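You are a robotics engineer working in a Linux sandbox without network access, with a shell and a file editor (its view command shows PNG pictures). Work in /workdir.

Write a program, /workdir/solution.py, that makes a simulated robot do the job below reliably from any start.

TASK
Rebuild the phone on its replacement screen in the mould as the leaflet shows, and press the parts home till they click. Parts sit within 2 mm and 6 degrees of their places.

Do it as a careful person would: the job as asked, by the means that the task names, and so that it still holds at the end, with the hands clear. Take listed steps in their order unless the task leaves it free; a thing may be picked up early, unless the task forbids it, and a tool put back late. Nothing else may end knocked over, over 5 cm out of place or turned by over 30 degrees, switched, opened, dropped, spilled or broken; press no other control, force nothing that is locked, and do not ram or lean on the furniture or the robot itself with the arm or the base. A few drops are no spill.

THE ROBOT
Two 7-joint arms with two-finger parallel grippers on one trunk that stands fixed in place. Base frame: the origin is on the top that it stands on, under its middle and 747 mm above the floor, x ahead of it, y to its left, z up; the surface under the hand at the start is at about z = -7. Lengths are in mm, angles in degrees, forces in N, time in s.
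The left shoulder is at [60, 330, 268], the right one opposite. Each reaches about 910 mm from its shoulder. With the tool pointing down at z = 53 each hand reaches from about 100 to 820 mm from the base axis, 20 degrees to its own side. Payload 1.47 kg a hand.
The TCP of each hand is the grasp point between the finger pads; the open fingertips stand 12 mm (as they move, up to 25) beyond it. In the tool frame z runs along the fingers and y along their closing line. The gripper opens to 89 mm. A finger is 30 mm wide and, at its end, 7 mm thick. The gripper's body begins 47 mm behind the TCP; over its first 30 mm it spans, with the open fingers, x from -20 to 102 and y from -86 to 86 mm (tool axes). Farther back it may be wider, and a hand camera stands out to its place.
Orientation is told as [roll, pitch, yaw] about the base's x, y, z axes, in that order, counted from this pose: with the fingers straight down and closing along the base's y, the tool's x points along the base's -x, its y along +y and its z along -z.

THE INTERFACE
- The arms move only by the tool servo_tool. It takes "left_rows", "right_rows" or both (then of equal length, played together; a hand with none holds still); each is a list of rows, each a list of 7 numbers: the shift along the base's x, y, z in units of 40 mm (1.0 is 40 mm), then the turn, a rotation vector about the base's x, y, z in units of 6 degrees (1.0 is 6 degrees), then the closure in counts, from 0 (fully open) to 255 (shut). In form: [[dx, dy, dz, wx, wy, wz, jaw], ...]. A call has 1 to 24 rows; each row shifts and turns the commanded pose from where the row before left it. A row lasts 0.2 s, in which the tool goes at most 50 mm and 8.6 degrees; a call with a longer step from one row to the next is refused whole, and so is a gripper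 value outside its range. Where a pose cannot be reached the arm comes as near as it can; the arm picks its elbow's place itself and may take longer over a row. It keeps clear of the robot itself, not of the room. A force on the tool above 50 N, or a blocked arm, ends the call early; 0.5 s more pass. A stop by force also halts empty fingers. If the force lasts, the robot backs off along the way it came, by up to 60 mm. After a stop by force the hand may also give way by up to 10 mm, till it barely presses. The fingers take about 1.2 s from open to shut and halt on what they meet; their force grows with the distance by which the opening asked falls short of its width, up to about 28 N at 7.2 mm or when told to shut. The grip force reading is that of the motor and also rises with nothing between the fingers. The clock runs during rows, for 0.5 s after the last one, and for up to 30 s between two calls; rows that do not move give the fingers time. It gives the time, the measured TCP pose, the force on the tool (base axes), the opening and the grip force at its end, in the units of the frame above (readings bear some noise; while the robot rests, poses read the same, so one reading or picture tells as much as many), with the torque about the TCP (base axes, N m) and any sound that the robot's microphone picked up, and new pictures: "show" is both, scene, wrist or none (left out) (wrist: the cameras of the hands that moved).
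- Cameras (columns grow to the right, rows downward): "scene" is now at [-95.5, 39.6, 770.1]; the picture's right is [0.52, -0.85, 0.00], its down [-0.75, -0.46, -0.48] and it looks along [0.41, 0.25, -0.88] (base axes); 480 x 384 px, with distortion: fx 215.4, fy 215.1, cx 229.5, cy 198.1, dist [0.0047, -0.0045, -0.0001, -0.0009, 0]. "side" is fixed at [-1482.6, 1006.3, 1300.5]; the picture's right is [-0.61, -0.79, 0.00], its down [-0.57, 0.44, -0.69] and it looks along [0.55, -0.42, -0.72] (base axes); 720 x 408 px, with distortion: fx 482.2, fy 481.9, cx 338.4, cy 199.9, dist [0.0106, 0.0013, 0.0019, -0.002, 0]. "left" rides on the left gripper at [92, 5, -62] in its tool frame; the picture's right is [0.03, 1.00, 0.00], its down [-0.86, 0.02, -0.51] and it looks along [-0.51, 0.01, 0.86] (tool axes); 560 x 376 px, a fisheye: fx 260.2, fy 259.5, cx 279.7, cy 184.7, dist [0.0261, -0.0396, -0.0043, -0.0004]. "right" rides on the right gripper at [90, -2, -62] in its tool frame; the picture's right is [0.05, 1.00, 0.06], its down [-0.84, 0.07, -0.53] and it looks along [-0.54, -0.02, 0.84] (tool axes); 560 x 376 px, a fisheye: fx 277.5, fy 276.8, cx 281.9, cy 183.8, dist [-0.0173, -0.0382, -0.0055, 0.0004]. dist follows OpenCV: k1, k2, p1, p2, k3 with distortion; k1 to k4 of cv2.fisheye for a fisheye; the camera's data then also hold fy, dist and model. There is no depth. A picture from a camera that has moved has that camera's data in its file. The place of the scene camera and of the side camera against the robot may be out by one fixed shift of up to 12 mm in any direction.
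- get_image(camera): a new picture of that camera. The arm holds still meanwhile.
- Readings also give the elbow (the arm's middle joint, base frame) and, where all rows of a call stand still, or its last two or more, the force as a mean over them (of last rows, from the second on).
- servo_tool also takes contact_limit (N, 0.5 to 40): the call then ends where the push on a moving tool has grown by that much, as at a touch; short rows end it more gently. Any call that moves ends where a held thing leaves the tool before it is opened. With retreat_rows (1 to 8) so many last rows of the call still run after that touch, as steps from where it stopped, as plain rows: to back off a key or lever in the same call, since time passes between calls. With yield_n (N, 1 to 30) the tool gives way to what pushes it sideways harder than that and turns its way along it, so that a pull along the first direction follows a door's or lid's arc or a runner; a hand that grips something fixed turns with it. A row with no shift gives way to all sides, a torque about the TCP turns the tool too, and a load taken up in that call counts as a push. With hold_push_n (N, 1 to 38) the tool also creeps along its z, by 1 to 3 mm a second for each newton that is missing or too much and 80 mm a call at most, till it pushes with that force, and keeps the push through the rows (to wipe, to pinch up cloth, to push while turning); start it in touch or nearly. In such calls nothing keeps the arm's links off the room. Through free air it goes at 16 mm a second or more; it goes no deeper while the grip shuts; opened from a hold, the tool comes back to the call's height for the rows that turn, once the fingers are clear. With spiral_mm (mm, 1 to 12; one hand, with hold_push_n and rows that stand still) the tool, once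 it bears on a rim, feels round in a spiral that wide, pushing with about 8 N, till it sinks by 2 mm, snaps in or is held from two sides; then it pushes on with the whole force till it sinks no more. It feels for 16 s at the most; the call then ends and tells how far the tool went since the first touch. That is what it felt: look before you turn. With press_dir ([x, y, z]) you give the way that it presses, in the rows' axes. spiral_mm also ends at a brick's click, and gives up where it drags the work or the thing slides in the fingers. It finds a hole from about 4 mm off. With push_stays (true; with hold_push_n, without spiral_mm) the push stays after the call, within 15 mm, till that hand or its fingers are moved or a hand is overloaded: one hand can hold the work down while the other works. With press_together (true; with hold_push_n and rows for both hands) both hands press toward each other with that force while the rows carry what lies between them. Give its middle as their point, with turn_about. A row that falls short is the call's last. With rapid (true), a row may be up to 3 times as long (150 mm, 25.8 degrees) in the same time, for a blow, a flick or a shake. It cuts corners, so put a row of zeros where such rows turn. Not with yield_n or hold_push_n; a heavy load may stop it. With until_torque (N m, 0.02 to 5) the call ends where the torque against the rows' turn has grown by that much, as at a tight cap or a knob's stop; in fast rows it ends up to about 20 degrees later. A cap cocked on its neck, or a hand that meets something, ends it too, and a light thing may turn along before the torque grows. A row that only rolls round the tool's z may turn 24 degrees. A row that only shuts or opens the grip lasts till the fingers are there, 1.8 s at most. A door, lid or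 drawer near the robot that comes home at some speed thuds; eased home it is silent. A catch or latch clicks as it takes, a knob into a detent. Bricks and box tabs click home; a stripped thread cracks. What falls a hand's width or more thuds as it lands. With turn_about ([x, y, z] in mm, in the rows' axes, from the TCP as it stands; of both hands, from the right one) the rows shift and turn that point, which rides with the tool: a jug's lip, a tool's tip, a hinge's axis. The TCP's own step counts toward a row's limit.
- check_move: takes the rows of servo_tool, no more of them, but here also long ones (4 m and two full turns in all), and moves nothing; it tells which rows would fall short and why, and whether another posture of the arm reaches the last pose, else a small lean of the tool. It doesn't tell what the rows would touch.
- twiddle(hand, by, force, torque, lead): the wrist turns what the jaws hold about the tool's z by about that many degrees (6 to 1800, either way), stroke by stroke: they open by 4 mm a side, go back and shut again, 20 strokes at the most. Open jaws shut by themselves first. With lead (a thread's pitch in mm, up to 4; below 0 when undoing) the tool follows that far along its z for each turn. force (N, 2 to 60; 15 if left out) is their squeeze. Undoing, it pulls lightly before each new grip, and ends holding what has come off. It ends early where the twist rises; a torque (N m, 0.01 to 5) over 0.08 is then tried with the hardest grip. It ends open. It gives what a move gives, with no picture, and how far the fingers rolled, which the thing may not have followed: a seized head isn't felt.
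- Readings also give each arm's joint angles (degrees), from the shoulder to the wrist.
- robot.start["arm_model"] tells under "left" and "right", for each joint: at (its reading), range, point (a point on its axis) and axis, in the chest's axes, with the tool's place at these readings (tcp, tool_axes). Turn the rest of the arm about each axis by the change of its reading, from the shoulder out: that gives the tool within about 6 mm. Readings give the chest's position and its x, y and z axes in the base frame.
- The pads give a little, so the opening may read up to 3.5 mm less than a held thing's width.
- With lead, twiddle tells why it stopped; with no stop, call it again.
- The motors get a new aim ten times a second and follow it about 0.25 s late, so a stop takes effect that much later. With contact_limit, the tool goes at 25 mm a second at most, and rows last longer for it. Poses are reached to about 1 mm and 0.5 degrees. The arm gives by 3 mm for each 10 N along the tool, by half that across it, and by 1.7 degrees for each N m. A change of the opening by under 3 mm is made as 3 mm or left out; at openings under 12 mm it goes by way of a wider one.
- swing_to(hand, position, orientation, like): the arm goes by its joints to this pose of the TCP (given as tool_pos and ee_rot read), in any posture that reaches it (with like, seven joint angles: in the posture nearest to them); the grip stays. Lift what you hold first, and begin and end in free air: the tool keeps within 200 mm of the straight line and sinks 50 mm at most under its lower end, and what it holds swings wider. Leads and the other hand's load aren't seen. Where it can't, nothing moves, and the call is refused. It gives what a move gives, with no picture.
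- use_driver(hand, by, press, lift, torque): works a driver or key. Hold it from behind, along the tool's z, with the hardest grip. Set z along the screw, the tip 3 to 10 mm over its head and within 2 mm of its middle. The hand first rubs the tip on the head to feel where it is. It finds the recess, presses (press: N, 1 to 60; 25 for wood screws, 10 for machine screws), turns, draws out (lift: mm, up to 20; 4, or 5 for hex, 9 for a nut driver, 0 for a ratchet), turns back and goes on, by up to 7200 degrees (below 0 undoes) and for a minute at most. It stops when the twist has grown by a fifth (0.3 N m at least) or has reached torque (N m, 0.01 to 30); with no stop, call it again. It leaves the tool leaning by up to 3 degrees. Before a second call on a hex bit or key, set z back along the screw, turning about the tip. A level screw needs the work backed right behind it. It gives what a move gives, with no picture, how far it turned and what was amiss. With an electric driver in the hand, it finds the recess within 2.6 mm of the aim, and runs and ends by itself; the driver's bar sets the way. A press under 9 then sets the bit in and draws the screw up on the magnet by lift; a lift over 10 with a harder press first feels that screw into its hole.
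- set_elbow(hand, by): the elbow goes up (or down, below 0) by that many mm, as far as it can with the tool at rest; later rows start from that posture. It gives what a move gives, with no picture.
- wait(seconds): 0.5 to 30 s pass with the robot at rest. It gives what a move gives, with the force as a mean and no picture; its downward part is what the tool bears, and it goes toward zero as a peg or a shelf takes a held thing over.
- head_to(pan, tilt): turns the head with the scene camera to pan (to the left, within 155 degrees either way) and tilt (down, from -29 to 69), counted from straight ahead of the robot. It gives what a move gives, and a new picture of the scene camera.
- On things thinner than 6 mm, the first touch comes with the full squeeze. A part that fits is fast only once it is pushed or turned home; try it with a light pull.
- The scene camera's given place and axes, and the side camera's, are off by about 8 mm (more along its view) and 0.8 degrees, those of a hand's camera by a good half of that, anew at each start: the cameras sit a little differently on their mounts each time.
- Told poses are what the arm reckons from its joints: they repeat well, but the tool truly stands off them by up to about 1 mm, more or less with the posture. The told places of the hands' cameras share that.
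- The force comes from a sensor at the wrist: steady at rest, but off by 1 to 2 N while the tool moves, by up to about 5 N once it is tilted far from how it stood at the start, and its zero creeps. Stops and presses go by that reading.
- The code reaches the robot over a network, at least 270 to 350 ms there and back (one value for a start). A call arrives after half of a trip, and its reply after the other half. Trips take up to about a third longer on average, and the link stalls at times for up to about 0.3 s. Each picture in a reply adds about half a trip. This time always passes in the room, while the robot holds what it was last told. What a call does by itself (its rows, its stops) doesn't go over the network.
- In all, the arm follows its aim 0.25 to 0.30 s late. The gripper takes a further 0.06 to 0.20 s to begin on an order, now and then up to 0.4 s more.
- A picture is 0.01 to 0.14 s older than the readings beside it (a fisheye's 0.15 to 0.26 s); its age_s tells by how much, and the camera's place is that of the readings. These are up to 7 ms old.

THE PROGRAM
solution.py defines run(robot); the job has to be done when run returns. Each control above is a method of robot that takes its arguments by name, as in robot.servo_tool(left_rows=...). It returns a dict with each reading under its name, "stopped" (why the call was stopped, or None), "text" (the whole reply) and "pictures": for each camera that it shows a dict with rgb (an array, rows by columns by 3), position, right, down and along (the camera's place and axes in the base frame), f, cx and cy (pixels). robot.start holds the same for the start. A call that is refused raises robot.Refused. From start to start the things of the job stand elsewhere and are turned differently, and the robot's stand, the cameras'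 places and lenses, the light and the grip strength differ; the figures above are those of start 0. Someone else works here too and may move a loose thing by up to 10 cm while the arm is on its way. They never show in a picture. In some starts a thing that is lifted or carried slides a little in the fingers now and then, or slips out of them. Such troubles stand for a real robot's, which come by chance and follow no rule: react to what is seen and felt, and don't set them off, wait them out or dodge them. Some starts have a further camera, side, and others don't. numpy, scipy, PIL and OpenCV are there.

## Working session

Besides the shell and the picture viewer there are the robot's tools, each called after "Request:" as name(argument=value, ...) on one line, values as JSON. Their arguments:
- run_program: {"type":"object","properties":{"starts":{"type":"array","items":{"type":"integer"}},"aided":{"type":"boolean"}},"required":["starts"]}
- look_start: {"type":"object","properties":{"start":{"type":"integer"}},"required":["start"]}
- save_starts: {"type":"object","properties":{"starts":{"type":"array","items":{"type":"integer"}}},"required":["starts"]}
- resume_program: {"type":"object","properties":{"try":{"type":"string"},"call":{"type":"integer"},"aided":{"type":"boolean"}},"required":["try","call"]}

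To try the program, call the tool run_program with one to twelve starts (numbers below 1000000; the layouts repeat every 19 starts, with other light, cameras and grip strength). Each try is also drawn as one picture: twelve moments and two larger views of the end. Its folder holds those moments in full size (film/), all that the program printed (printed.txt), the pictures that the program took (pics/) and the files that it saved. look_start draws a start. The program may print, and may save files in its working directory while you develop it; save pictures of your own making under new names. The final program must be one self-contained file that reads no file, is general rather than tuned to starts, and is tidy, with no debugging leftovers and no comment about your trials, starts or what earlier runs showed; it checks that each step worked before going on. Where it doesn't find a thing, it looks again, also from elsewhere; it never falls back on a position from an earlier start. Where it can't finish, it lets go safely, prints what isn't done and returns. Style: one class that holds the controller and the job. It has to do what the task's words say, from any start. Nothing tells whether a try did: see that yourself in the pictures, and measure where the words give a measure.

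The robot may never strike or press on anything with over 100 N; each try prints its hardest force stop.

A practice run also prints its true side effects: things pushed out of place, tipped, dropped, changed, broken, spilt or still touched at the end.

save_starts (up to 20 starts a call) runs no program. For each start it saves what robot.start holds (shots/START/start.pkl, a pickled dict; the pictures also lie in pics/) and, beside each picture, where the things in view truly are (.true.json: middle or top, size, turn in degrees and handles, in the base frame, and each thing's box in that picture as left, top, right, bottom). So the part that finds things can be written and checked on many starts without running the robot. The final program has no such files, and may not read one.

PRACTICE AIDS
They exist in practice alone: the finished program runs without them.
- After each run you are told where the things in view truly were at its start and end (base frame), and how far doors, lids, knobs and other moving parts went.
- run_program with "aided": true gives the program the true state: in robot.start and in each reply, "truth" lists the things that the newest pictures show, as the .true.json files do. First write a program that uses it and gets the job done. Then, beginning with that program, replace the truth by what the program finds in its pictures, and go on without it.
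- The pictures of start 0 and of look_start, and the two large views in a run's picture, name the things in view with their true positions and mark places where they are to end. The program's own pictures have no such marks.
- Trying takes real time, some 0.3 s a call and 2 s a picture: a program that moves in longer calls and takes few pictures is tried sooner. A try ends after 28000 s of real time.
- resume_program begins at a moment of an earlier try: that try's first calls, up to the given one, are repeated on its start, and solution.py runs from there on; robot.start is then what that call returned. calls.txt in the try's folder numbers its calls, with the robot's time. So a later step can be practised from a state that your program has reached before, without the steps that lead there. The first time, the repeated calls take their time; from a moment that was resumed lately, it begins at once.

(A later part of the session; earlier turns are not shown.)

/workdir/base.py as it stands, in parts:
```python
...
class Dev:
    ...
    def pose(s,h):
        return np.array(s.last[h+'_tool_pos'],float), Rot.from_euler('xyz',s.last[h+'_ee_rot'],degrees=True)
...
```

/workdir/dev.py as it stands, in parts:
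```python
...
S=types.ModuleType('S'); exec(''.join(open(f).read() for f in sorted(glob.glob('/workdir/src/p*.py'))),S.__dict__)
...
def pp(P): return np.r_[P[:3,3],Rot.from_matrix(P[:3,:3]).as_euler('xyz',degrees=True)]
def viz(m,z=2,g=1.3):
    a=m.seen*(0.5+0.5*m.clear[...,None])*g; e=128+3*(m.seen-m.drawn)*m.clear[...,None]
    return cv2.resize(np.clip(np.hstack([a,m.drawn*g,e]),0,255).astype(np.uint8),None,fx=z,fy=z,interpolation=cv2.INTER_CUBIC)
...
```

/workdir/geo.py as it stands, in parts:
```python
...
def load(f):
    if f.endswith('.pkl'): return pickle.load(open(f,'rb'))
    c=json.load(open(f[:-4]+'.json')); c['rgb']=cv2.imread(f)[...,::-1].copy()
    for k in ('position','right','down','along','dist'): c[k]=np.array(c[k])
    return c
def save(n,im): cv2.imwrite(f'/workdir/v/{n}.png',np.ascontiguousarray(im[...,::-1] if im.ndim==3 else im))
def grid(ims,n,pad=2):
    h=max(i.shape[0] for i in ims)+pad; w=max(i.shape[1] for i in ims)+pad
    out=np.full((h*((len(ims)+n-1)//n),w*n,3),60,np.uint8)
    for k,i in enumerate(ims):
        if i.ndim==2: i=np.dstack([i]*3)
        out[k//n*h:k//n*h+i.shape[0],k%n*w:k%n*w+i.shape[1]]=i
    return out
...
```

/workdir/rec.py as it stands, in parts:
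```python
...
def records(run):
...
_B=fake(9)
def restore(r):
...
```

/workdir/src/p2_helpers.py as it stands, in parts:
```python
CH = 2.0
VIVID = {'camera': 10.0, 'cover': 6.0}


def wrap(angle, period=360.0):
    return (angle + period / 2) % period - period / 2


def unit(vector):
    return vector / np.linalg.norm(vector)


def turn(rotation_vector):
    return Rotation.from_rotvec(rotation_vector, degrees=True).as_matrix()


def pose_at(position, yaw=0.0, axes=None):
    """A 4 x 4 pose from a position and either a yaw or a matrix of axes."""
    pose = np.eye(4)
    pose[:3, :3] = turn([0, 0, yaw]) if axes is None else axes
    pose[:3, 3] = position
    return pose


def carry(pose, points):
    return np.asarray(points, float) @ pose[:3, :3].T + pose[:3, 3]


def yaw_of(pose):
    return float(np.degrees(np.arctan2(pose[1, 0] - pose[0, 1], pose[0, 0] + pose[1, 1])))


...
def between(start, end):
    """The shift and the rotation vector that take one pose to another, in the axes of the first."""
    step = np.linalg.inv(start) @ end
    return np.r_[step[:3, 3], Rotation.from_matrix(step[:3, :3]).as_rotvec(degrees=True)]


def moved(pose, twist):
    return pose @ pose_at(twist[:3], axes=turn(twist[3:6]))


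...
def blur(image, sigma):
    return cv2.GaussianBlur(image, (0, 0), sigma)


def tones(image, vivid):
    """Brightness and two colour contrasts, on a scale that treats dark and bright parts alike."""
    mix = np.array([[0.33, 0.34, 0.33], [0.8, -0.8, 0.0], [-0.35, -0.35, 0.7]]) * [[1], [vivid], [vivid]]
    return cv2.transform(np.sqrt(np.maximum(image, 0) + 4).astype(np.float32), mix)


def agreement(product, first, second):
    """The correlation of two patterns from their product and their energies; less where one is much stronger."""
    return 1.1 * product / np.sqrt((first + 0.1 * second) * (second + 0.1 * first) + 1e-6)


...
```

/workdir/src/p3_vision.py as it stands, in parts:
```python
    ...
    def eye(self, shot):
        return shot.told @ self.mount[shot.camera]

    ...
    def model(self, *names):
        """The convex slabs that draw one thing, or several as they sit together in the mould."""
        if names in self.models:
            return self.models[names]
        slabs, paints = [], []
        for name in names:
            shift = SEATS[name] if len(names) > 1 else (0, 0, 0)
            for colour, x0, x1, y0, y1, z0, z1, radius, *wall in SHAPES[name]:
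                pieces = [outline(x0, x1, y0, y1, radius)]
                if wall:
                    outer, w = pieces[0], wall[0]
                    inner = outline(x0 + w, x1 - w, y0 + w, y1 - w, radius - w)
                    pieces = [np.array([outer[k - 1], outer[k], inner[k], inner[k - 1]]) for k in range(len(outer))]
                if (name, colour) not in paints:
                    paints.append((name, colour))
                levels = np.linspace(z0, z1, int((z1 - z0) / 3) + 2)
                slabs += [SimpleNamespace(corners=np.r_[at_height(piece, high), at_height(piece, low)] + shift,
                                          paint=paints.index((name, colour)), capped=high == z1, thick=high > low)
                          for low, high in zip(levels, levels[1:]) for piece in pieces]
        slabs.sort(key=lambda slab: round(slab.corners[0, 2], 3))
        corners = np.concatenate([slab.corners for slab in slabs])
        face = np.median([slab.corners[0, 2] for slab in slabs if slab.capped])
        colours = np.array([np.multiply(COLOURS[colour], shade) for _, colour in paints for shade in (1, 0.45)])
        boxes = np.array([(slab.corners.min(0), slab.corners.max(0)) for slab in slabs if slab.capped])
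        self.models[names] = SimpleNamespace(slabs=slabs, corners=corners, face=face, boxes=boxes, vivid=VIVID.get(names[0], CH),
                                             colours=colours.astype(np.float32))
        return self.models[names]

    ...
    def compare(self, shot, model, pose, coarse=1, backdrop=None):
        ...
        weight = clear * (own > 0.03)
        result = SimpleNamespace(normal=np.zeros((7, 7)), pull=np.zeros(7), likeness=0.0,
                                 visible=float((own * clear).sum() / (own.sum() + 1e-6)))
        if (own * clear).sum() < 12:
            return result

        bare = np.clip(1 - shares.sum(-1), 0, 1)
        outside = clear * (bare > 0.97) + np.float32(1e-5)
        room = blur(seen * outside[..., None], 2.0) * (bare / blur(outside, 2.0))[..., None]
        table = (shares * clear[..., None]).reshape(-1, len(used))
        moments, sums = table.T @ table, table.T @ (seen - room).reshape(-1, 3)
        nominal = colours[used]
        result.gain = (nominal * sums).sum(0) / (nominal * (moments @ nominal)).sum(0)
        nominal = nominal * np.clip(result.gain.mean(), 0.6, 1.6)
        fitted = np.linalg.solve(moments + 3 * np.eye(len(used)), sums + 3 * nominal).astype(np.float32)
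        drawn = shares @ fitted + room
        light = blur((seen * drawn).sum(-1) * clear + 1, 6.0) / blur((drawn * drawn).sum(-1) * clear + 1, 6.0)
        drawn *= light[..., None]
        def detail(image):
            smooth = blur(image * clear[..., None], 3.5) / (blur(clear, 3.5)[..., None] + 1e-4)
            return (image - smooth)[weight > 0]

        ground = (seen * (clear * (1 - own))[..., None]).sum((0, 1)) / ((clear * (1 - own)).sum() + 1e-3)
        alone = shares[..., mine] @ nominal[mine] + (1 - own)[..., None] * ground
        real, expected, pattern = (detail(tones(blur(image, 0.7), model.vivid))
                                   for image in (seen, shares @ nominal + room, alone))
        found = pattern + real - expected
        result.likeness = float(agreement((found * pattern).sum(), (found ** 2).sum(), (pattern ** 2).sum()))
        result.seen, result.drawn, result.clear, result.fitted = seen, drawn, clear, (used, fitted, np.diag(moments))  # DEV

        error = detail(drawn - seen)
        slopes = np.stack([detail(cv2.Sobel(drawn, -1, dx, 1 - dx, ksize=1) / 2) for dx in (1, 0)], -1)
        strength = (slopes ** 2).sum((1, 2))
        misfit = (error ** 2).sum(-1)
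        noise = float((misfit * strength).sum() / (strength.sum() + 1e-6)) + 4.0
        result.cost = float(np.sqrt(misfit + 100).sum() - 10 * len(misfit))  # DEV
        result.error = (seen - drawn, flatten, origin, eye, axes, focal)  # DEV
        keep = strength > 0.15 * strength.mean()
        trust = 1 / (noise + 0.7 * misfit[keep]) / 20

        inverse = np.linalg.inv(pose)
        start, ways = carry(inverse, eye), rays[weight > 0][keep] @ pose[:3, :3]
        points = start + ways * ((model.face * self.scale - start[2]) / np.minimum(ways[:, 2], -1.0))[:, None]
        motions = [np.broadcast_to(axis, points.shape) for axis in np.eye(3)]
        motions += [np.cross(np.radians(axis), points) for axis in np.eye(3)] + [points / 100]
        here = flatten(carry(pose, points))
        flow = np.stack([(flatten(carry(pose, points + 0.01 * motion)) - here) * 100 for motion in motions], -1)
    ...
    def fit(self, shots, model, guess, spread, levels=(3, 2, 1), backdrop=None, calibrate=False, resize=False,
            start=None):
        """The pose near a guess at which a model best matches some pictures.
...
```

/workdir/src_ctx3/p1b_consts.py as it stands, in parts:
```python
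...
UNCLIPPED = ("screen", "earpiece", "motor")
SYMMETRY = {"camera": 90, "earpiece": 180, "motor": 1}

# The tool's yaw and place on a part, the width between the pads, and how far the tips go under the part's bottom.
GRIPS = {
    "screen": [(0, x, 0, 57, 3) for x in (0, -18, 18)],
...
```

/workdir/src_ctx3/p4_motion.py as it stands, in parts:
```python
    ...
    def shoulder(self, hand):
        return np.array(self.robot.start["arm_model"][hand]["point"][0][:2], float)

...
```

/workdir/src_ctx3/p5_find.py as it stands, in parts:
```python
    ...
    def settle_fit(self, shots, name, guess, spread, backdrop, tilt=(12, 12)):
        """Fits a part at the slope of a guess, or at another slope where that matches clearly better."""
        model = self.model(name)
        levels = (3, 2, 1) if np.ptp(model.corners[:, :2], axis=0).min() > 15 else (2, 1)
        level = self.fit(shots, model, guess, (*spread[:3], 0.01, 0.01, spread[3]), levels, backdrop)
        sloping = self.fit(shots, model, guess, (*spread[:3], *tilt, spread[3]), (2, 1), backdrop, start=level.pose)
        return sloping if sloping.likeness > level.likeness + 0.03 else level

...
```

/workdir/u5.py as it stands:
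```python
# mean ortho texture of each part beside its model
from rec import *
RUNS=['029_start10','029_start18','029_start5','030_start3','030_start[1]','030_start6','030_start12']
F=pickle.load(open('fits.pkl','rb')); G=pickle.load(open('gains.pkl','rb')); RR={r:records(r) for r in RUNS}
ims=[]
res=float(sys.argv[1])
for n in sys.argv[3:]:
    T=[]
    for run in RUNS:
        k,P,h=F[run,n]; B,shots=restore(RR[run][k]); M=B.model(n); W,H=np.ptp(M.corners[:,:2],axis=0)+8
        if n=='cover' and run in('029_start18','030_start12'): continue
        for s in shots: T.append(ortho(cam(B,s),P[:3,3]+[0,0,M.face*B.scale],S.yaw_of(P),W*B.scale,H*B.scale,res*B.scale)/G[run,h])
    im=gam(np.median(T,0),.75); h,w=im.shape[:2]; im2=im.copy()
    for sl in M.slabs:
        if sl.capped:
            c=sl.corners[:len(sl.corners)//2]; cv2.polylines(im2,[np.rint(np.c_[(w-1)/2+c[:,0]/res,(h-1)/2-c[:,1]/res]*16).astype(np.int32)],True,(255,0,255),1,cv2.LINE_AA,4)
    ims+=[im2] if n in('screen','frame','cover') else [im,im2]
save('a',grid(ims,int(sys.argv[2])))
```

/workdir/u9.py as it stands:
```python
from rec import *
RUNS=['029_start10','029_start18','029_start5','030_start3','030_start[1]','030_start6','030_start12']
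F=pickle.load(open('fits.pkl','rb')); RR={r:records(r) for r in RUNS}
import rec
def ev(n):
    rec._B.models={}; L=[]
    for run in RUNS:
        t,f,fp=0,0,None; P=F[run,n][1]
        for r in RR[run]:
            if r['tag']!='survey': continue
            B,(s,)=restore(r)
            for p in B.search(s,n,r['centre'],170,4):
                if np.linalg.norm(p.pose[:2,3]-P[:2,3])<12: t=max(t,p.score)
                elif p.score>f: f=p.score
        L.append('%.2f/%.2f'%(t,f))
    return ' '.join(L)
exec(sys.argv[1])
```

```bash
cd /workdir && cat > u11.py <<'EOF'
from rec import *
import rec
RUNS=['029_start10','029_start18','029_start5','030_start3','030_start[1]','030_start6','030_start12']
F=pickle.load(open('fits.pkl','rb')); RR={r:records(r) for r in RUNS}; rng=np.random.default_rng(1)
n='shield'; ims=[]
for v in (2,5,10,20):
    S.VIVID[n]=v; rec._B.models={}; L=[]
    for run in RUNS:
        k,P,h=F[run,n]; r=RR[run][k]; B,shots=restore(r); g=r['guess']
        m=B.settle_fit(shots,n,g,(4,4,4,12),None); f=B.settle_fit(shots,n,g@S.pose_at((-4.2,0,0),180),(4,4,4,12),None)
        L.append('%.2f/%.2f (%d/%d)'%(m.likeness,f.likeness,sum(x.cost for x in m.matches)/100,sum(x.cost for x in f.matches)/100))
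        if v==2: ims+=[viz(x,2) for x in m.matches]
    print(v,' '.join(L))
save('a',grid(ims,4))
n='camera'
for v in (3,10):
    S.VIVID[n]=v; rec._B.models={}
    for run in RUNS:
        k,P,h=F[run,n]; r=RR[run][k]; B,shots=restore(r); g=r['guess']
        ms=[B.settle_fit(shots,n,g@S.pose_at((0,0,0),a),(4,4,4,25),None) for a in (0,15,30,45,60,75)]
        print(v,' '.join('%3d:%.2f(%d)'%(S.wrap(S.yaw_of(m.pose)-S.yaw_of(g),90),m.likeness,sum(x.cost for x in m.matches)/10) for m in ms))
EOF
python3 u11.py
```

```text
2 0.84/0.78 (315/316) 0.94/0.81 (184/280) 0.92/0.65 (270/461) 0.77/0.63 (301/466) 0.83/0.78 (300/318) 0.90/0.70 (174/271) 0.76/0.69 (433/479)
5 0.87/0.49 (315/316) 0.94/0.61 (184/280) 0.92/0.32 (270/461) 0.82/0.32 (301/466) 0.84/0.44 (300/318) 0.91/0.38 (174/271) 0.81/0.38 (433/479)
10 0.89/0.19 (315/316) 0.94/0.35 (184/280) 0.92/0.07 (270/461) 0.85/0.10 (301/466) 0.86/0.12 (300/318) 0.91/0.12 (174/271) 0.86/0.08 (433/479)
20 0.91/0.03 (315/316) 0.95/0.17 (184/280) 0.92/-0.04 (270/461) 0.87/-0.01 (301/466) 0.87/-0.04 (300/318) 0.91/0.00 (174/271) 0.89/-0.07 (433/479)
3   0:0.79(299)   1:0.79(299)   1:0.79(301)  -2:0.79(305)   0:0.79(300)   0:0.79(300)
3   2:0.70(249)   3:0.70(250)   6:0.70(261)   0:0.70(252)   0:0.70(250)   1:0.70(249)
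3   0:0.89(192)   0:0.89(194)   0:0.89(193)   1:0.89(195)   0:0.89(194)   0:0.89(194)
3   0:0.88(129)   0:0.88(129)   0:0.88(129)  44:0.82(221)   0:0.88(128)   0:0.88(128)
3  -1:0.89(337)  -1:0.89(337)  -1:0.89(337)  -1:0.89(339)  -2:0.89(341)  -2:0.89(341)
3   0:0.88(207)   1:0.89(209)   1:0.89(209) -35:0.82(291)   0:0.88(210)   0:0.89(210)
3   0:0.62(603)   0:0.60(607)   1:0.60(609)  -2:0.61(592)  -1:0.61(593)  -1:0.62(598)
10   0:0.81(299)   1:0.81(299)   1:0.81(301)  -2:0.81(305)   0:0.81(300)   0:0.81(300)
10   2:0.75(249)   3:0.75(250)   6:0.75(261)   0:0.75(252)   0:0.75(250)   1:0.75(249)
10   0:0.91(192)   0:0.91(194)   0:0.91(193)   1:0.92(195)   0:0.91(194)   0:0.91(194)
10   0:0.90(129)   0:0.90(129)   0:0.90(129)  44:0.87(221)   0:0.90(128)   0:0.90(128)
10  -1:0.92(337)  -1:0.92(337)  -1:0.92(337)  -1:0.92(339)  -2:0.92(341)  -2:0.92(341)
10   0:0.90(207)   1:0.91(209)   1:0.91(209) -35:0.86(291)   0:0.90(210)   0:0.91(210)
10   0:0.63(603)   0:0.62(607)   1:0.62(609)  -2:0.62(592)  -1:0.63(593)  -1:0.64(598)
```

View /workdir/v/a.png

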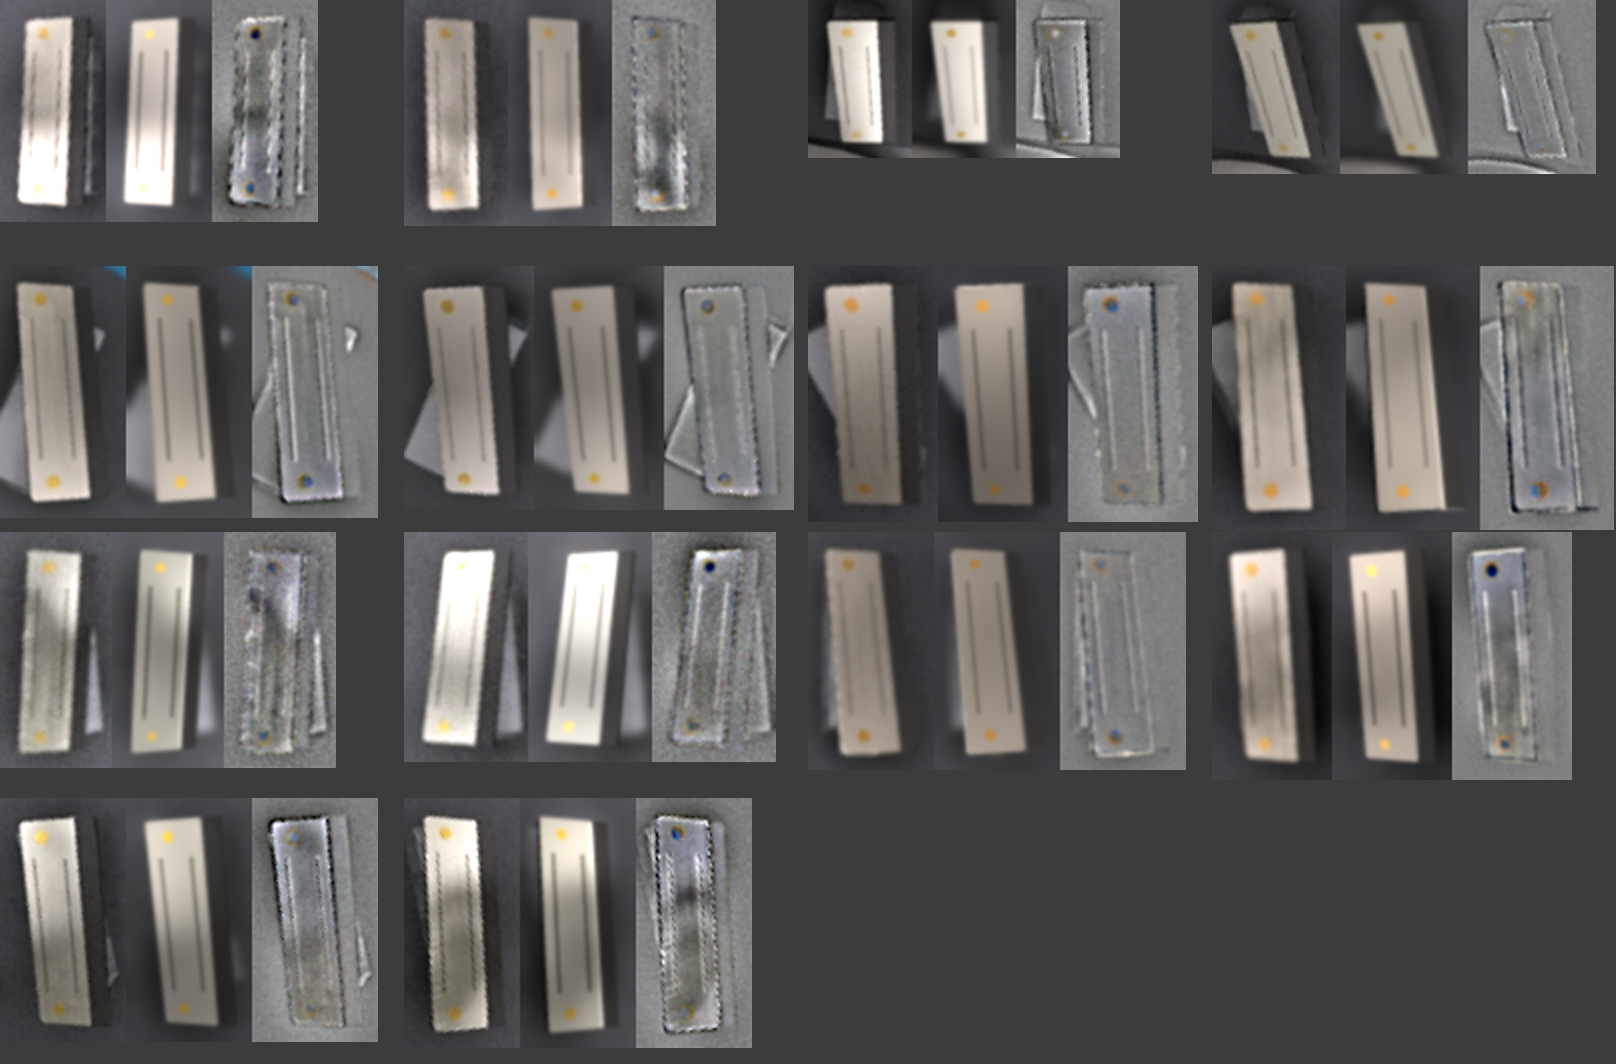

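```bash
cd /workdir && python3 u5.py 0.17 2 cover frame screen battery; cp v/a.png v/b.png; cat > u12.py <<'EOF'
from rec import *
F=pickle.load(open('fits.pkl','rb')); ims=[]; n='cover'
for run in ['029_start18','030_start12']:
    k,P,h=F[run,n]; r=records(run)[k]; B,shots=restore(r); g=r['guess'].copy(); g[2,3]=r['mould'][2,3]-10.2
    for sz in (4,.3):
        for lv in ((3,2,1),(1,)):
            m=B.fit(shots,B.model(n),g,(4,4,sz,.01,.01,12),lv); print(run,sz,lv,m.likeness,S.between(g,m.pose))
    ims+=[viz(x,1.2,1.6) for x in m.matches]
save('a',grid(ims,2))
EOF
python3 u12.py
```

```text
029_start18 4 (3, 2, 1) 0.433954170926128 [-0.2  -0.55  3.48 -0.    0.   -0.09]
029_start18 4 (1,) 0.7875650163546682 [ 0.02 -0.34  0.54 -0.    0.    0.43]
029_start18 0.3 (3, 2, 1) 0.8012396859356379 [ 0.03 -0.29  0.2  -0.    0.    0.44]
029_start18 0.3 (1,) 0.8023522656787255 [ 0.03 -0.3   0.19 -0.    0.    0.46]
030_start12 4 (3, 2, 1) 0.6852874607677534 [ 0.19  0.37  0.97 -0.    0.   -1.21]
030_start12 4 (1,) 0.6983043636201876 [ 0.2   0.26  0.94 -0.    0.   -1.08]
030_start12 0.3 (3, 2, 1) 0.7034669279391587 [ 0.17  0.42  0.3  -0.   -0.   -1.3 ]
030_start12 0.3 (1,) 0.7137905068571117 [ 0.11  0.34  0.29 -0.   -0.   -1.14]
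```

View /workdir/v/b.png

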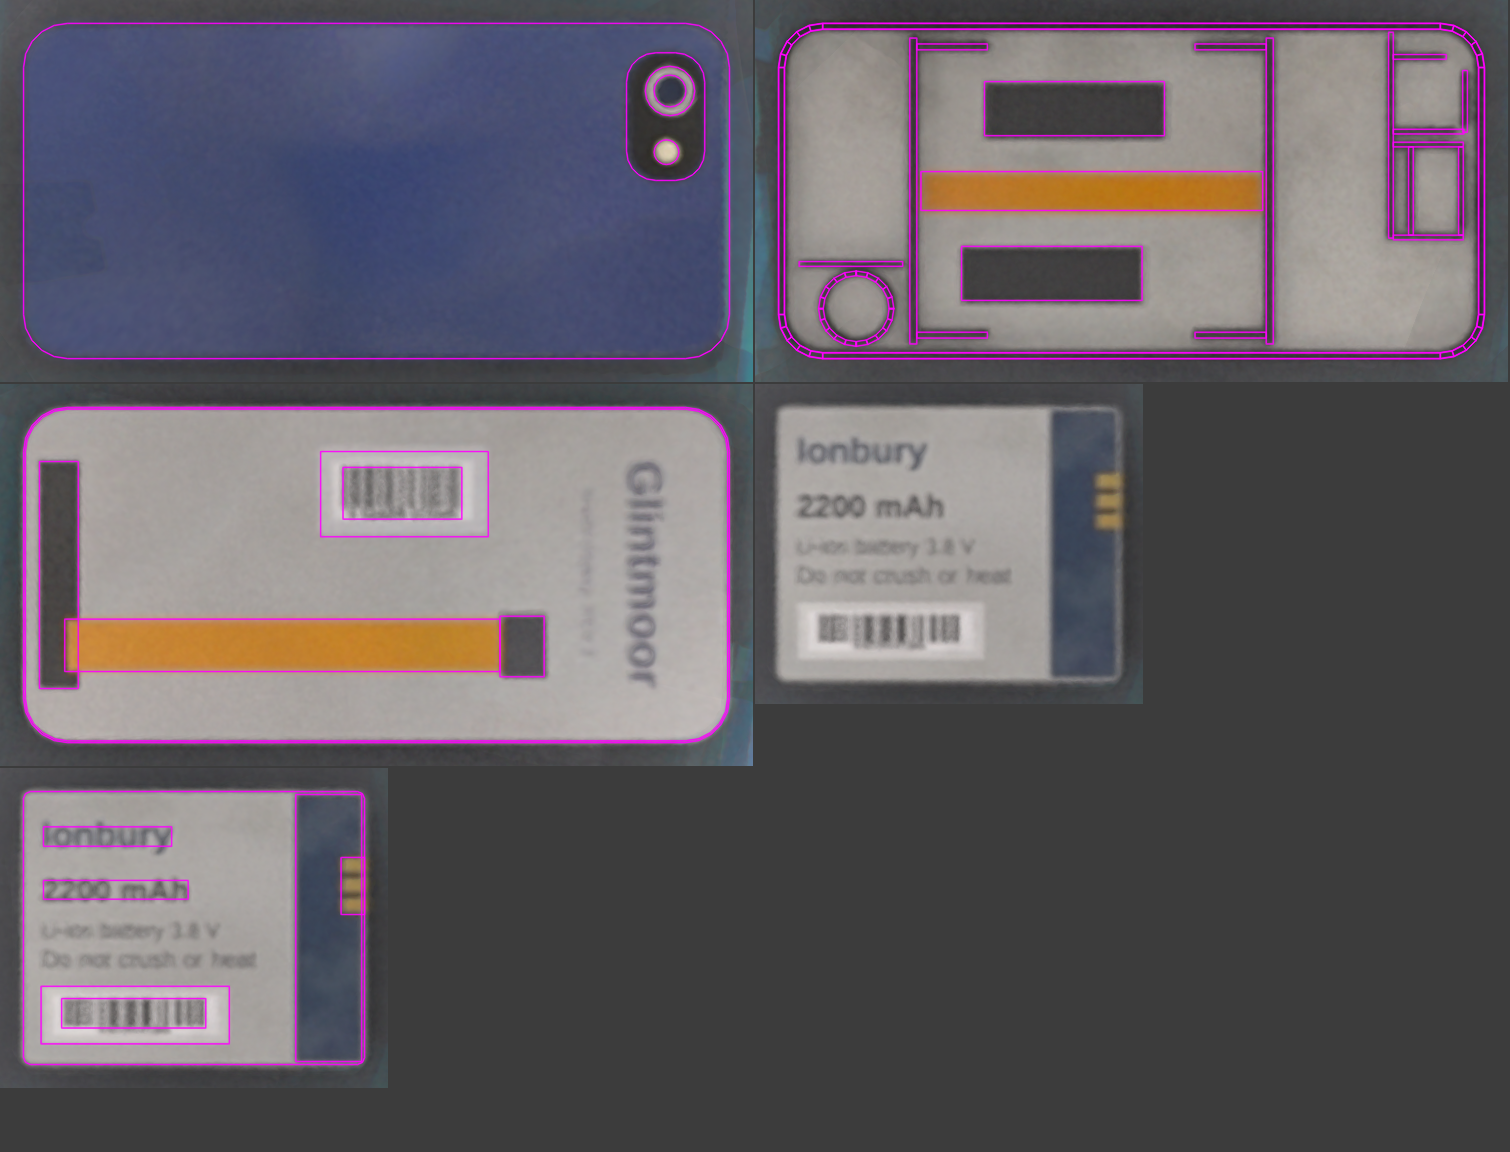

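View /workdir/v/a.png

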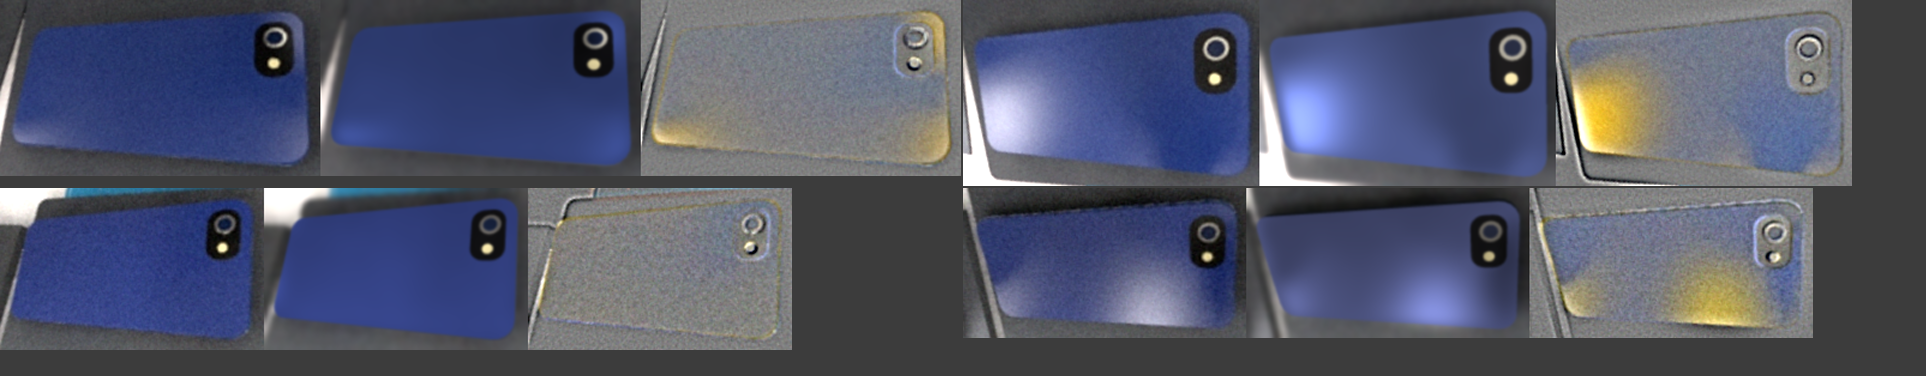

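```bash
cd /workdir && python3 - <<'EOF'
p='src/p2_helpers.py'; s=open(p).read()
a=s.index("def tones("); b=s.index("def agreement")
s=s[:a]+'''def contrasts(image, vivid):
    """Brightness and two colour contrasts, the latter with a weight."""
    mix = np.array([[0.33, 0.34, 0.33], [0.8, -0.8, 0.0], [-0.35, -0.35, 0.7]]) * [[1], [vivid], [vivid]]
    return cv2.transform(image.astype(np.float32), mix)


def tones(image, vivid):
    """Contrasts on a scale that treats dark and bright things alike."""
    return contrasts(np.sqrt(np.maximum(image, 0) + 4), vivid)


'''+s[b:]
s=s.replace("{'camera': 10.0, 'cover': 6.0}","{'camera': 10.0, 'cover': 6.0, 'shield': 5.0}\nKV, KB = 0.33, 1.0")
open(p,'w').write(s)
p='src/p3_vision.py'; s=open(p).read()
s=s.replace('''        room = blur(seen * outside[..., None], 2.0) * (bare / blur(outside, 2.0))[..., None]
''','''        room, square = (blur(image * outside[..., None], 2.0) / blur(outside, 2.0)[..., None]
                        for image in (seen, seen ** 2))
        clutter = np.abs(square - room ** 2).mean(-1) * blur(bare, 2.0)
        room *= bare[..., None]
''')
s=s.replace('''        error = detail(drawn - seen)
''','''        drawn, seen = contrasts(drawn, max(0.5, KV * model.vivid)), contrasts(seen, max(0.5, KV * model.vivid))
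        error = detail(drawn - seen)
''')
s=s.replace("(strength.sum() + 1e-6)) + 4.0","(strength.sum() + 1e-6)) + 2.0")
s=s.replace("trust = 1 / (noise + 0.7 * misfit[keep]) / 20","trust = 1 / (noise + 0.7 * misfit + KB * clutter[weight > 0])[keep] / 20")
open(p,'w').write(s)
EOF
cat > u13.py <<'EOF'
from rec import *
import rec
RUNS=['029_start10','029_start18','029_start5','030_start3','030_start[1]','030_start6','030_start12']
F=pickle.load(open('fits.pkl','rb')); RR={r:records(r) for r in RUNS}
def ev():
    rng=np.random.default_rng(1); E=np.zeros((7,11,5)); H=np.zeros((7,11))
    for i,run in enumerate(RUNS):
        for j,n in enumerate(S.ORDER):
            k,P,h=F[run,n]; r=RR[run][k]; B,shots=restore(r); T=r['guess']
            g=S.moved(T,np.r_[rng.normal(0,1.2,2),0,0,0,rng.normal(0,3)]); z=r['mould'][2,3]-7.2-3*(n=='cover'); g[2,3]=z
            m=B.fit(shots,B.model(n),g,(4,4,4,.01,.01,12),(3,2,1) if n not in('camera','earpiece','motor') else (2,1))
            E[i,j]=np.r_[(m.pose-T)[:2,3],m.pose[2,3]-z,S.between(T,m.pose)[5],m.likeness]; H[i,j]=h=='left'
        for h in (0,1): E[i,H[i]==h,:4]-=np.median(E[i,H[i]==h,:4],0)
    print('  xy',np.sqrt((E[...,:2]**2).mean((0,2)))); print('  z ',np.sqrt((E[...,2]**2).mean(0))); print('  zm',E[...,2].mean(0)); print('  yw',np.sqrt((E[...,3]**2).mean(0))); print('  lk',E[...,4].min(0))
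exec(sys.argv[1])
EOF
python3 u13.py "
for S.KV,S.KB in ((0,0),(0,2),(0,10)): print(S.KV,S.KB); ev()" > o1.txt & python3 u13.py "
for S.KV,S.KB in ((.33,2),(.33,10),(.7,5)): print(S.KV,S.KB); ev()" > o2.txt; wait; cat o1.txt o2.txt
```

```text
0 0
  xy [0.26 0.23 0.4  0.39 0.39 0.44 0.32 0.25 0.25 0.35 0.4 ]
  z  [0.31 0.66 0.33 0.7  0.08 0.15 0.34 0.28 0.22 0.35 1.11]
  zm [ 0.17 -0.4  -0.17  0.65 -0.02 -0.05 -0.31 -0.06  0.11  0.19  0.18]
  yw [0.13 0.21 0.21 1.32 0.33 0.2  2.57 0.42 0.3  0.3  0.36]
  lk [0.78 0.72 0.84 0.62 0.89 0.87 0.89 0.84 0.78 0.8  0.46]
0 2
  xy [0.26 0.23 0.39 0.39 0.4  0.44 0.33 0.24 0.25 0.35 0.39]
  z  [0.33 0.68 0.32 0.67 0.08 0.15 0.35 0.28 0.22 0.35 0.95]
  zm [ 0.18 -0.41 -0.16  0.62 -0.02 -0.05 -0.31 -0.06  0.1   0.19  0.1 ]
  yw [0.13 0.21 0.22 0.9  0.33 0.19 2.2  0.39 0.31 0.27 0.36]
  lk [0.78 0.71 0.84 0.62 0.89 0.87 0.89 0.84 0.78 0.81 0.51]
0 10
  xy [0.26 0.23 0.39 0.39 0.41 0.44 0.34 0.25 0.24 0.36 0.4 ]
  z  [0.35 0.67 0.3  0.69 0.08 0.15 0.35 0.27 0.21 0.35 0.48]
  zm [ 0.2  -0.41 -0.15  0.63 -0.01 -0.05 -0.32 -0.05  0.1   0.19 -0.23]
  yw [0.13 0.21 0.31 0.62 0.33 0.24 2.05 0.34 0.28 0.3  0.4 ]
  lk [0.78 0.7  0.84 0.62 0.89 0.87 0.89 0.84 0.78 0.81 0.63]
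0.33 2
  xy [0.28 0.22 0.37 0.51 0.43 0.42 0.36 0.23 0.23 0.36 0.3 ]
  z  [0.57 0.29 0.33 0.81 0.08 0.16 0.31 0.27 0.21 0.36 0.49]
  zm [ 0.44 -0.15 -0.17  0.78 -0.01 -0.04 -0.27 -0.05  0.12  0.22 -0.3 ]
  yw [0.15 0.19 0.28 1.14 0.31 0.15 2.41 0.41 0.35 0.22 0.29]
  lk [0.78 0.71 0.84 0.69 0.89 0.87 0.9  0.84 0.78 0.81 0.64]
0.33 10
  xy [0.28 0.22 0.36 0.5  0.43 0.43 0.37 0.23 0.23 0.37 0.31]
  z  [0.55 0.34 0.31 0.82 0.08 0.16 0.31 0.26 0.2  0.36 0.54]
  zm [ 0.43 -0.18 -0.16  0.79 -0.   -0.04 -0.28 -0.04  0.11  0.22 -0.33]
  yw [0.15 0.19 0.26 1.16 0.28 0.19 2.14 0.39 0.32 0.24 0.31]
  lk [0.79 0.7  0.84 0.69 0.89 0.87 0.9  0.84 0.78 0.81 0.64]
0.7 5
  xy [0.28 0.22 0.35 0.55 0.43 0.42 0.37 0.23 0.23 0.36 0.29]
  z  [0.62 0.22 0.34 0.78 0.12 0.15 0.16 0.26 0.19 0.37 0.52]
  zm [ 0.47 -0.12 -0.2   0.74  0.02 -0.08 -0.09 -0.07  0.1   0.27 -0.37]
  yw [0.12 0.2  0.27 1.51 0.28 0.11 2.56 0.38 0.36 0.25 0.25]
  lk [0.78 0.72 0.84 0.7  0.89 0.87 0.91 0.84 0.78 0.83 0.65]
```

```bash
cd /workdir
python3 - <<'EOF'
p='/workdir/src/p3_vision.py'; s=open(p).read()
s=s.replace("contrasts(drawn, max(0.5, KV * model.vivid)), contrasts(seen, max(0.5, KV * model.vivid))","contrasts(drawn, 1.0), contrasts(seen, 1.0)").replace("KB * clutter","8 * clutter").replace("VIVID.get(names[0], CH)","VIVID.get(names[0], 2.0)")
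open(p,'w').write(s)
p='/workdir/src/p2_helpers.py'; s=open(p).read()
s=s[s.index("\n\ndef wrap"):]
open(p,'w').write(s)
p='/workdir/src/p1b_consts.py'; s=open(p).read()
s=s.replace('"motor": 1}\n','"motor": 1}\n# The weight of colour against brightness for the parts that only their colours give away.\nVIVID = {"camera": 10.0, "shield": 5.0, "cover": 6.0}\n')
open(p,'w').write(s)
import pickle,numpy as np
st=pickle.load(open('/workdir/shots/13/start.pkl','rb')); m=st['arm_model']['left']
for k,v in m.items(): print(k,np.round(v,2).tolist())
EOF
cut -c1-220 runs/032_start13/printed.txt | tail -30; cut -c1-200 runs/034_start13/printed.txt | tail -30
```

```text
at [-86.62, -15.29, -1.9, 116.64, -0.44, 78.56, 91.65]
range [[-175.0, 175.0], [-116.0, 118.0], [-175.0, 175.0], [-3.0, 181.0], [-175.0, 175.0], [-95.0, 178.0], [-175.0, 175.0]]
point [[60.0, 330.0, 0.0], [60.0, 330.0, 0.0], [55.4, 252.9, 282.7], [56.7, 303.5, 296.5], [66.1, 654.4, 305.0], [66.1, 654.4, 305.0], [68.4, 730.5, 208.2]]
axis [[0.0, 0.0, -1.0], [-1.0, 0.06, 0.0], [0.02, 0.26, -0.96], [-1.0, 0.03, -0.01], [-0.03, -0.98, 0.2], [-1.0, 0.03, -0.0], [-0.0, -0.0, 1.0]]
False [231.3 228.7  61.9] [ 23.  181.2] ["left joints allow a turn about the tool's z of: [280.0, 0.0]"]
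True [231.2 228.7  61.9] [ 23.  181.2] ["left joints allow a turn about the tool's z of: [280.0, 0.0]"]
     | 104.4 left hand out of reach, approached as far as the arm can: row 1 (row 1: the arm would meet the robot's body; short by 6.0 mm and 0.0 degrees)
False [231.2 228.7  61.9] [ 23.  181.2] ["left hand out of reach, approached as far as the arm can: row 1 (row 1: the arm would meet the robot's body; short by 6.0 mm and 0.0 degrees)", "left joints allow a turn about th
False [231.2 228.7  61.9] [ 23.  181.2] ["left joints allow a turn about the tool's z of: [280.0, 0.0]"]
     | 108.6 left hand out of reach, approached as far as the arm can: row 1 (row 1: the arm would meet the robot's body; short by 5.0 mm and 0.0 degrees)
True [231.2 228.7  61.9] [ 23.  181.2] ["left hand out of reach, approached as far as the arm can: row 1 (row 1: the arm would meet the robot's body; short by 5.0 mm and 0.0 degrees)", "left joints allow a turn about the

 [ 15.4 -44.8  24.7 180.8  25.4  44.1 102. ] r208 ok; r204 40b; r199 60b; r194 65b; r188 65b; r180 65b; w-40 55b; w-100 60b; w+40 55b; az+30 55b; az-20 55b; 
 [ 15.4 -44.8  24.7 180.9  25.4  44.1 102. ] r208 ok; r204 40b; r199 60b; r194 65b; r188 65b; r180 65b; 
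 [ 15.4 -44.8  24.7 180.9  25.4  44.1 102. ] r208 ok; r204 40b; r199 60b; r194 65b; r188 65b; r180 65b; 
 [ 15.4 -44.8  24.7 180.9  25.4  44.1 102. ] r208 ok; r204 40b; r199 60b; r194 65b; r188 65b; r180 65b; False [231.5 228.7  61.7  -0.1  -0.2 -92.6] [ 16.7 -43.3  23.  181.1  23.9  42.3 103.1]Traceback (most recent call last):
  File "<stdin>", line 12, in <module>
    return _wrapfunc(a, 'round', decimals=decimals, out=out)
    return _wrapit(obj, method, *args, **kwds)
    result = getattr(arr, method)(*args, **kwds)
numpy._core._exceptions._UFuncOutputCastingError: Cannot cast ufunc 'multiply' output from dtype('float64') to dtype('bool') with casting rule 'same_kind'
```

```bash
cd /workdir && cat > kin.py <<'EOF'
from dev import *
from scipy.optimize import least_squares
class Arm:
    def __init__(s,start,h):
        st=pickle.load(open(f'/workdir/shots/{start}/start.pkl','rb')); s.m={k:np.array(v,float) for k,v in st['arm_model'][h].items()}; s.c=np.array(st['chest position'])
        s.R0=Rot.from_euler('xyz',st[h+'_ee_rot'],degrees=True).as_matrix()
    def fk(s,q):
        T=np.eye(4); pts=[]
        for k in range(7):
            p=s.m['point'][k]; pts.append(S.carry(T,p)+s.c)
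            T=T@S.pose_at(p,axes=S.turn(S.unit(s.m['axis'][k])*(q[k]-s.m['at'][k])))@S.pose_at(-p)
        return S.pose_at(s.c)@T@S.pose_at(s.m['tcp'],axes=s.R0),np.array(pts)
    def ik(s,P,q0,q5):
        f=lambda q: np.r_[S.between(P,s.fk(q)[0]),q[4]-q5]
        r=least_squares(f,q0); return r.x,r.cost
if __name__=='__main__':
    A=Arm(13,'left'); P,pts=A.fk([16.7,-43.3,23,181.1,23.9,42.3,103.1]); print(pp(P),pts-[60,330,0])
    for r in (200,175,145,115):
        q=np.array([0,-40,0,175,0,45,0.])
        for q5 in (10,25,40,55,70,85,100,120):
            q,c=A.ik(S.pose_at((60+r,330,35),180),q,q5); pts=A.fk(q)[1]-[60,330,0]; print(r,q.round(),round(c,3),'wrist r',np.hypot(*pts[5,:2]).round(),'elbow',pts[3].round())
EOF
python3 kin.py; cut -c1-250 runs/033_start9/printed.txt | head -20; cat e.py
```

```text
[231.57 228.32  62.23  -0.06  -0.31 -92.65] [[   0.      0.    268.1 ]
 [   0.      0.    268.1 ]
 [-192.47   57.78  481.41]
 [-164.7    28.    514.5 ]
 [  98.73  -79.93  308.95]
 [  98.73  -79.93  308.95]
 [ 171.72 -101.03  212.03]]
200 [ -5. -32.   9. 183.  10.  29.  -6.] 0.0 wrist r 124.0 elbow [-108.  -18.  545.]
200 [-13. -32.  24. 182.  25.  30. -15.] 0.0 wrist r 128.0 elbow [-108.  -47.  541.]
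200 [-23. -35.  39. 181.  40.  34. -24.] 0.0 wrist r 134.0 elbow [-111.  -82.  532.]
200 [-34. -41.  56. 179.  55.  42. -33.] 0.0 wrist r 143.0 elbow [-116. -132.  508.]
200 [-46. -57.  72. 177.  70.  58. -43.] 0.0 wrist r 153.0 elbow [-128. -204.  443.]
200 [-54. -90.  85. 176.  85.  90. -49.] 0.0 wrist r 161.0 elbow [-131. -267.  273.]
200 [ -53. -130.   97.  176.  100.  129.  -48.] 0.0 wrist r 159.0 elbow [ -92. -209.   77.]
200 [ -39. -153.  117.  179.  120.  153.  -37.] 0.0 wrist r 146.0 elbow [ -55. -106.   -5.]
175 [ -3. -43.   8. 188.  10.  35.  -5.] 0.0 wrist r 99.0 elbow [-160.  -16.  519.]
175 [ -8. -43.  22. 187.  25.  36. -13.] 0.0 wrist r 102.0 elbow [-160.  -43.  515.]
175 [-16. -45.  36. 186.  40.  40. -21.] 0.0 wrist r 108.0 elbow [-162.  -77.  506.]
175 [-25. -50.  52. 185.  55.  47. -30.] 0.0 wrist r 115.0 elbow [-167. -124.  481.]
175 [-36. -64.  69. 183.  70.  63. -39.] 0.0 wrist r 125.0 elbow [-177. -189.  416.]
175 [-44. -93.  85. 181.  85.  93. -45.] 0.0 wrist r 132.0 elbow [-175. -240.  255.]
175 [ -42. -128.  101.  182.  100.  129.  -43.] 0.0 wrist r 131.0 elbow [-133. -187.   78.]
175 [ -26. -148.  126.  184.  120.  151.  -33.] 0.0 wrist r 118.0 elbow [-95. -95.   2.]
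145 [ -1. -67.   9. 195.  10.  52.  -4.] 0.0 wrist r 69.0 elbow [-248.  -12.  432.]
145 [ -3. -67.  22. 194.  25.  53.  -9.] 0.0 wrist r 71.0 elbow [-248.  -32.  430.]
145 [ -6. -67.  36. 193.  40.  56. -16.] 0.0 wrist r 74.0 elbow [-248.  -58.  422.]
145 [-12. -70.  51. 192.  55.  62. -22.] 0.0 wrist r 80.0 elbow [-249.  -94.  401.]
145 [-20. -79.  68. 190.  70.  75. -30.] 0.0 wrist r 87.0 elbow [-251. -141.  344.]
145 [-25. -99.  86. 189.  85.  98. -34.] 0.0 wrist r 93.0 elbow [-240. -171.  226.]
145 [ -22. -122.  106.  189.  100.  124.  -33.] 0.0 wrist r 91.0 elbow [-204. -138.  100.]
145 [ -11. -135.  131.  192.  120.  142.  -25.] 0.0 wrist r 82.0 elbow [-172.  -73.   36.]
115 [   3. -118.   11.  203.   10.   98.   -1.] 3.561 wrist r 51.0 elbow [-283.    7.  175.]
115 [   8. -116.   28.  203.   25.   98.   -2.] 3.489 wrist r 51.0 elbow [-284.   15.  180.]
115 [  11. -113.   44.  202.   40.   99.   -4.] 3.347 wrist r 51.0 elbow [-286.   19.  189.]
115 [  12. -109.   60.  202.   55.  100.   -7.] 3.134 wrist r 51.0 elbow [-288.   16.  196.]
115 [  12. -107.   76.  201.   70.  103.   -9.] 2.885 wrist r 52.0 elbow [-288.    7.  193.]
115 [  11. -108.   92.  201.   85.  109.  -11.] 2.715 wrist r 53.0 elbow [-283.    0.  177.]
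115 [  11. -109.  108.  201.  100.  116.  -11.] 2.756 wrist r 52.0 elbow [-276.    4.  157.]
115 [  12. -107.  128.  201.  120.  122.   -7.] 3.06 wrist r 51.0 elbow [-273.   16.  150.]
90 43: ok ok ok ok 35j | ok ok 35b 35b | ok ok 30b 65b | 20b 65b 65b | 65b 65b
0 25: ok ok ok ok 30j | ok ok ok ok | ok ok ok ok | ok ok ok | ok ok
-90 3: ok ok ok ok 35j | ok ok ok 30b | ok ok 30b 65j | 20b 65b 65b | 65b 65b
0 10: ok ok ok ok 30j | ok ok ok ok | ok ok ok ok | ok ok ok | ok ok
0 40: ok ok ok ok 30j | ok ok 35b ok | ok ok ok ok | ok ok ok | ok ok
0 -57: ok ok ok ok 30j | ok ok ok ok | ok ok ok ok | ok ok ok | ok ok
def run(robot):
    B=PhoneBuilder(robot); h='left'; B.jaw[h]=255; B.note=lambda r:setattr(B,'reading',r) or r
    def chk(tag,poses):
        t=robot.check_move(**{h+'_rows':B.rows_to(h,poses)})['text']
        m=re.search(r'row (\d+)',t.split('\n')[0]); print(tag,'%d%s'%(poses[int(m[1])-1][2,3],'b' if 'body' in t else 'j' if 'joint' in t else '?') if m else 'ok',end='; ')
    def down(p): return [raised(p,-z) for z in range(5,46,5)]
    a=B.aim[h].copy(); r,az=B.polar(h,a[:3,3])
    def all():
        print('\n',B.joints(h),end=' ')
        for rr in (208,204,r,194,188,180):
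            p=pose_at(B.around(h,rr,az,65),yaw_of(a)); chk('r%d'%rr,B.line(B.aim[h],p,6)+down(p))
    all()
    for d in (-40,-100,40):
        p=a@pose_at((0,0,0),d); chk('w%+d'%d,B.line(a,p,8)+down(p))
    for d in (30,-20):
        p=pose_at(B.around(h,r,az+d,65),yaw_of(a)+d); chk('az%+d'%d,[pose_at(B.around(h,r,az+d*k/8,65),yaw_of(a)+d*k/8) for k in range(1,9)]+down(p))
    for by in (-10,-20,-20):
        B.note(robot.set_elbow(hand=h,by=by)); all()
    B.aim[h]=B.tool(h); print(B.feel(h,raised(a,-45),2.0),pp(B.tool(h)),B.joints(h))
```

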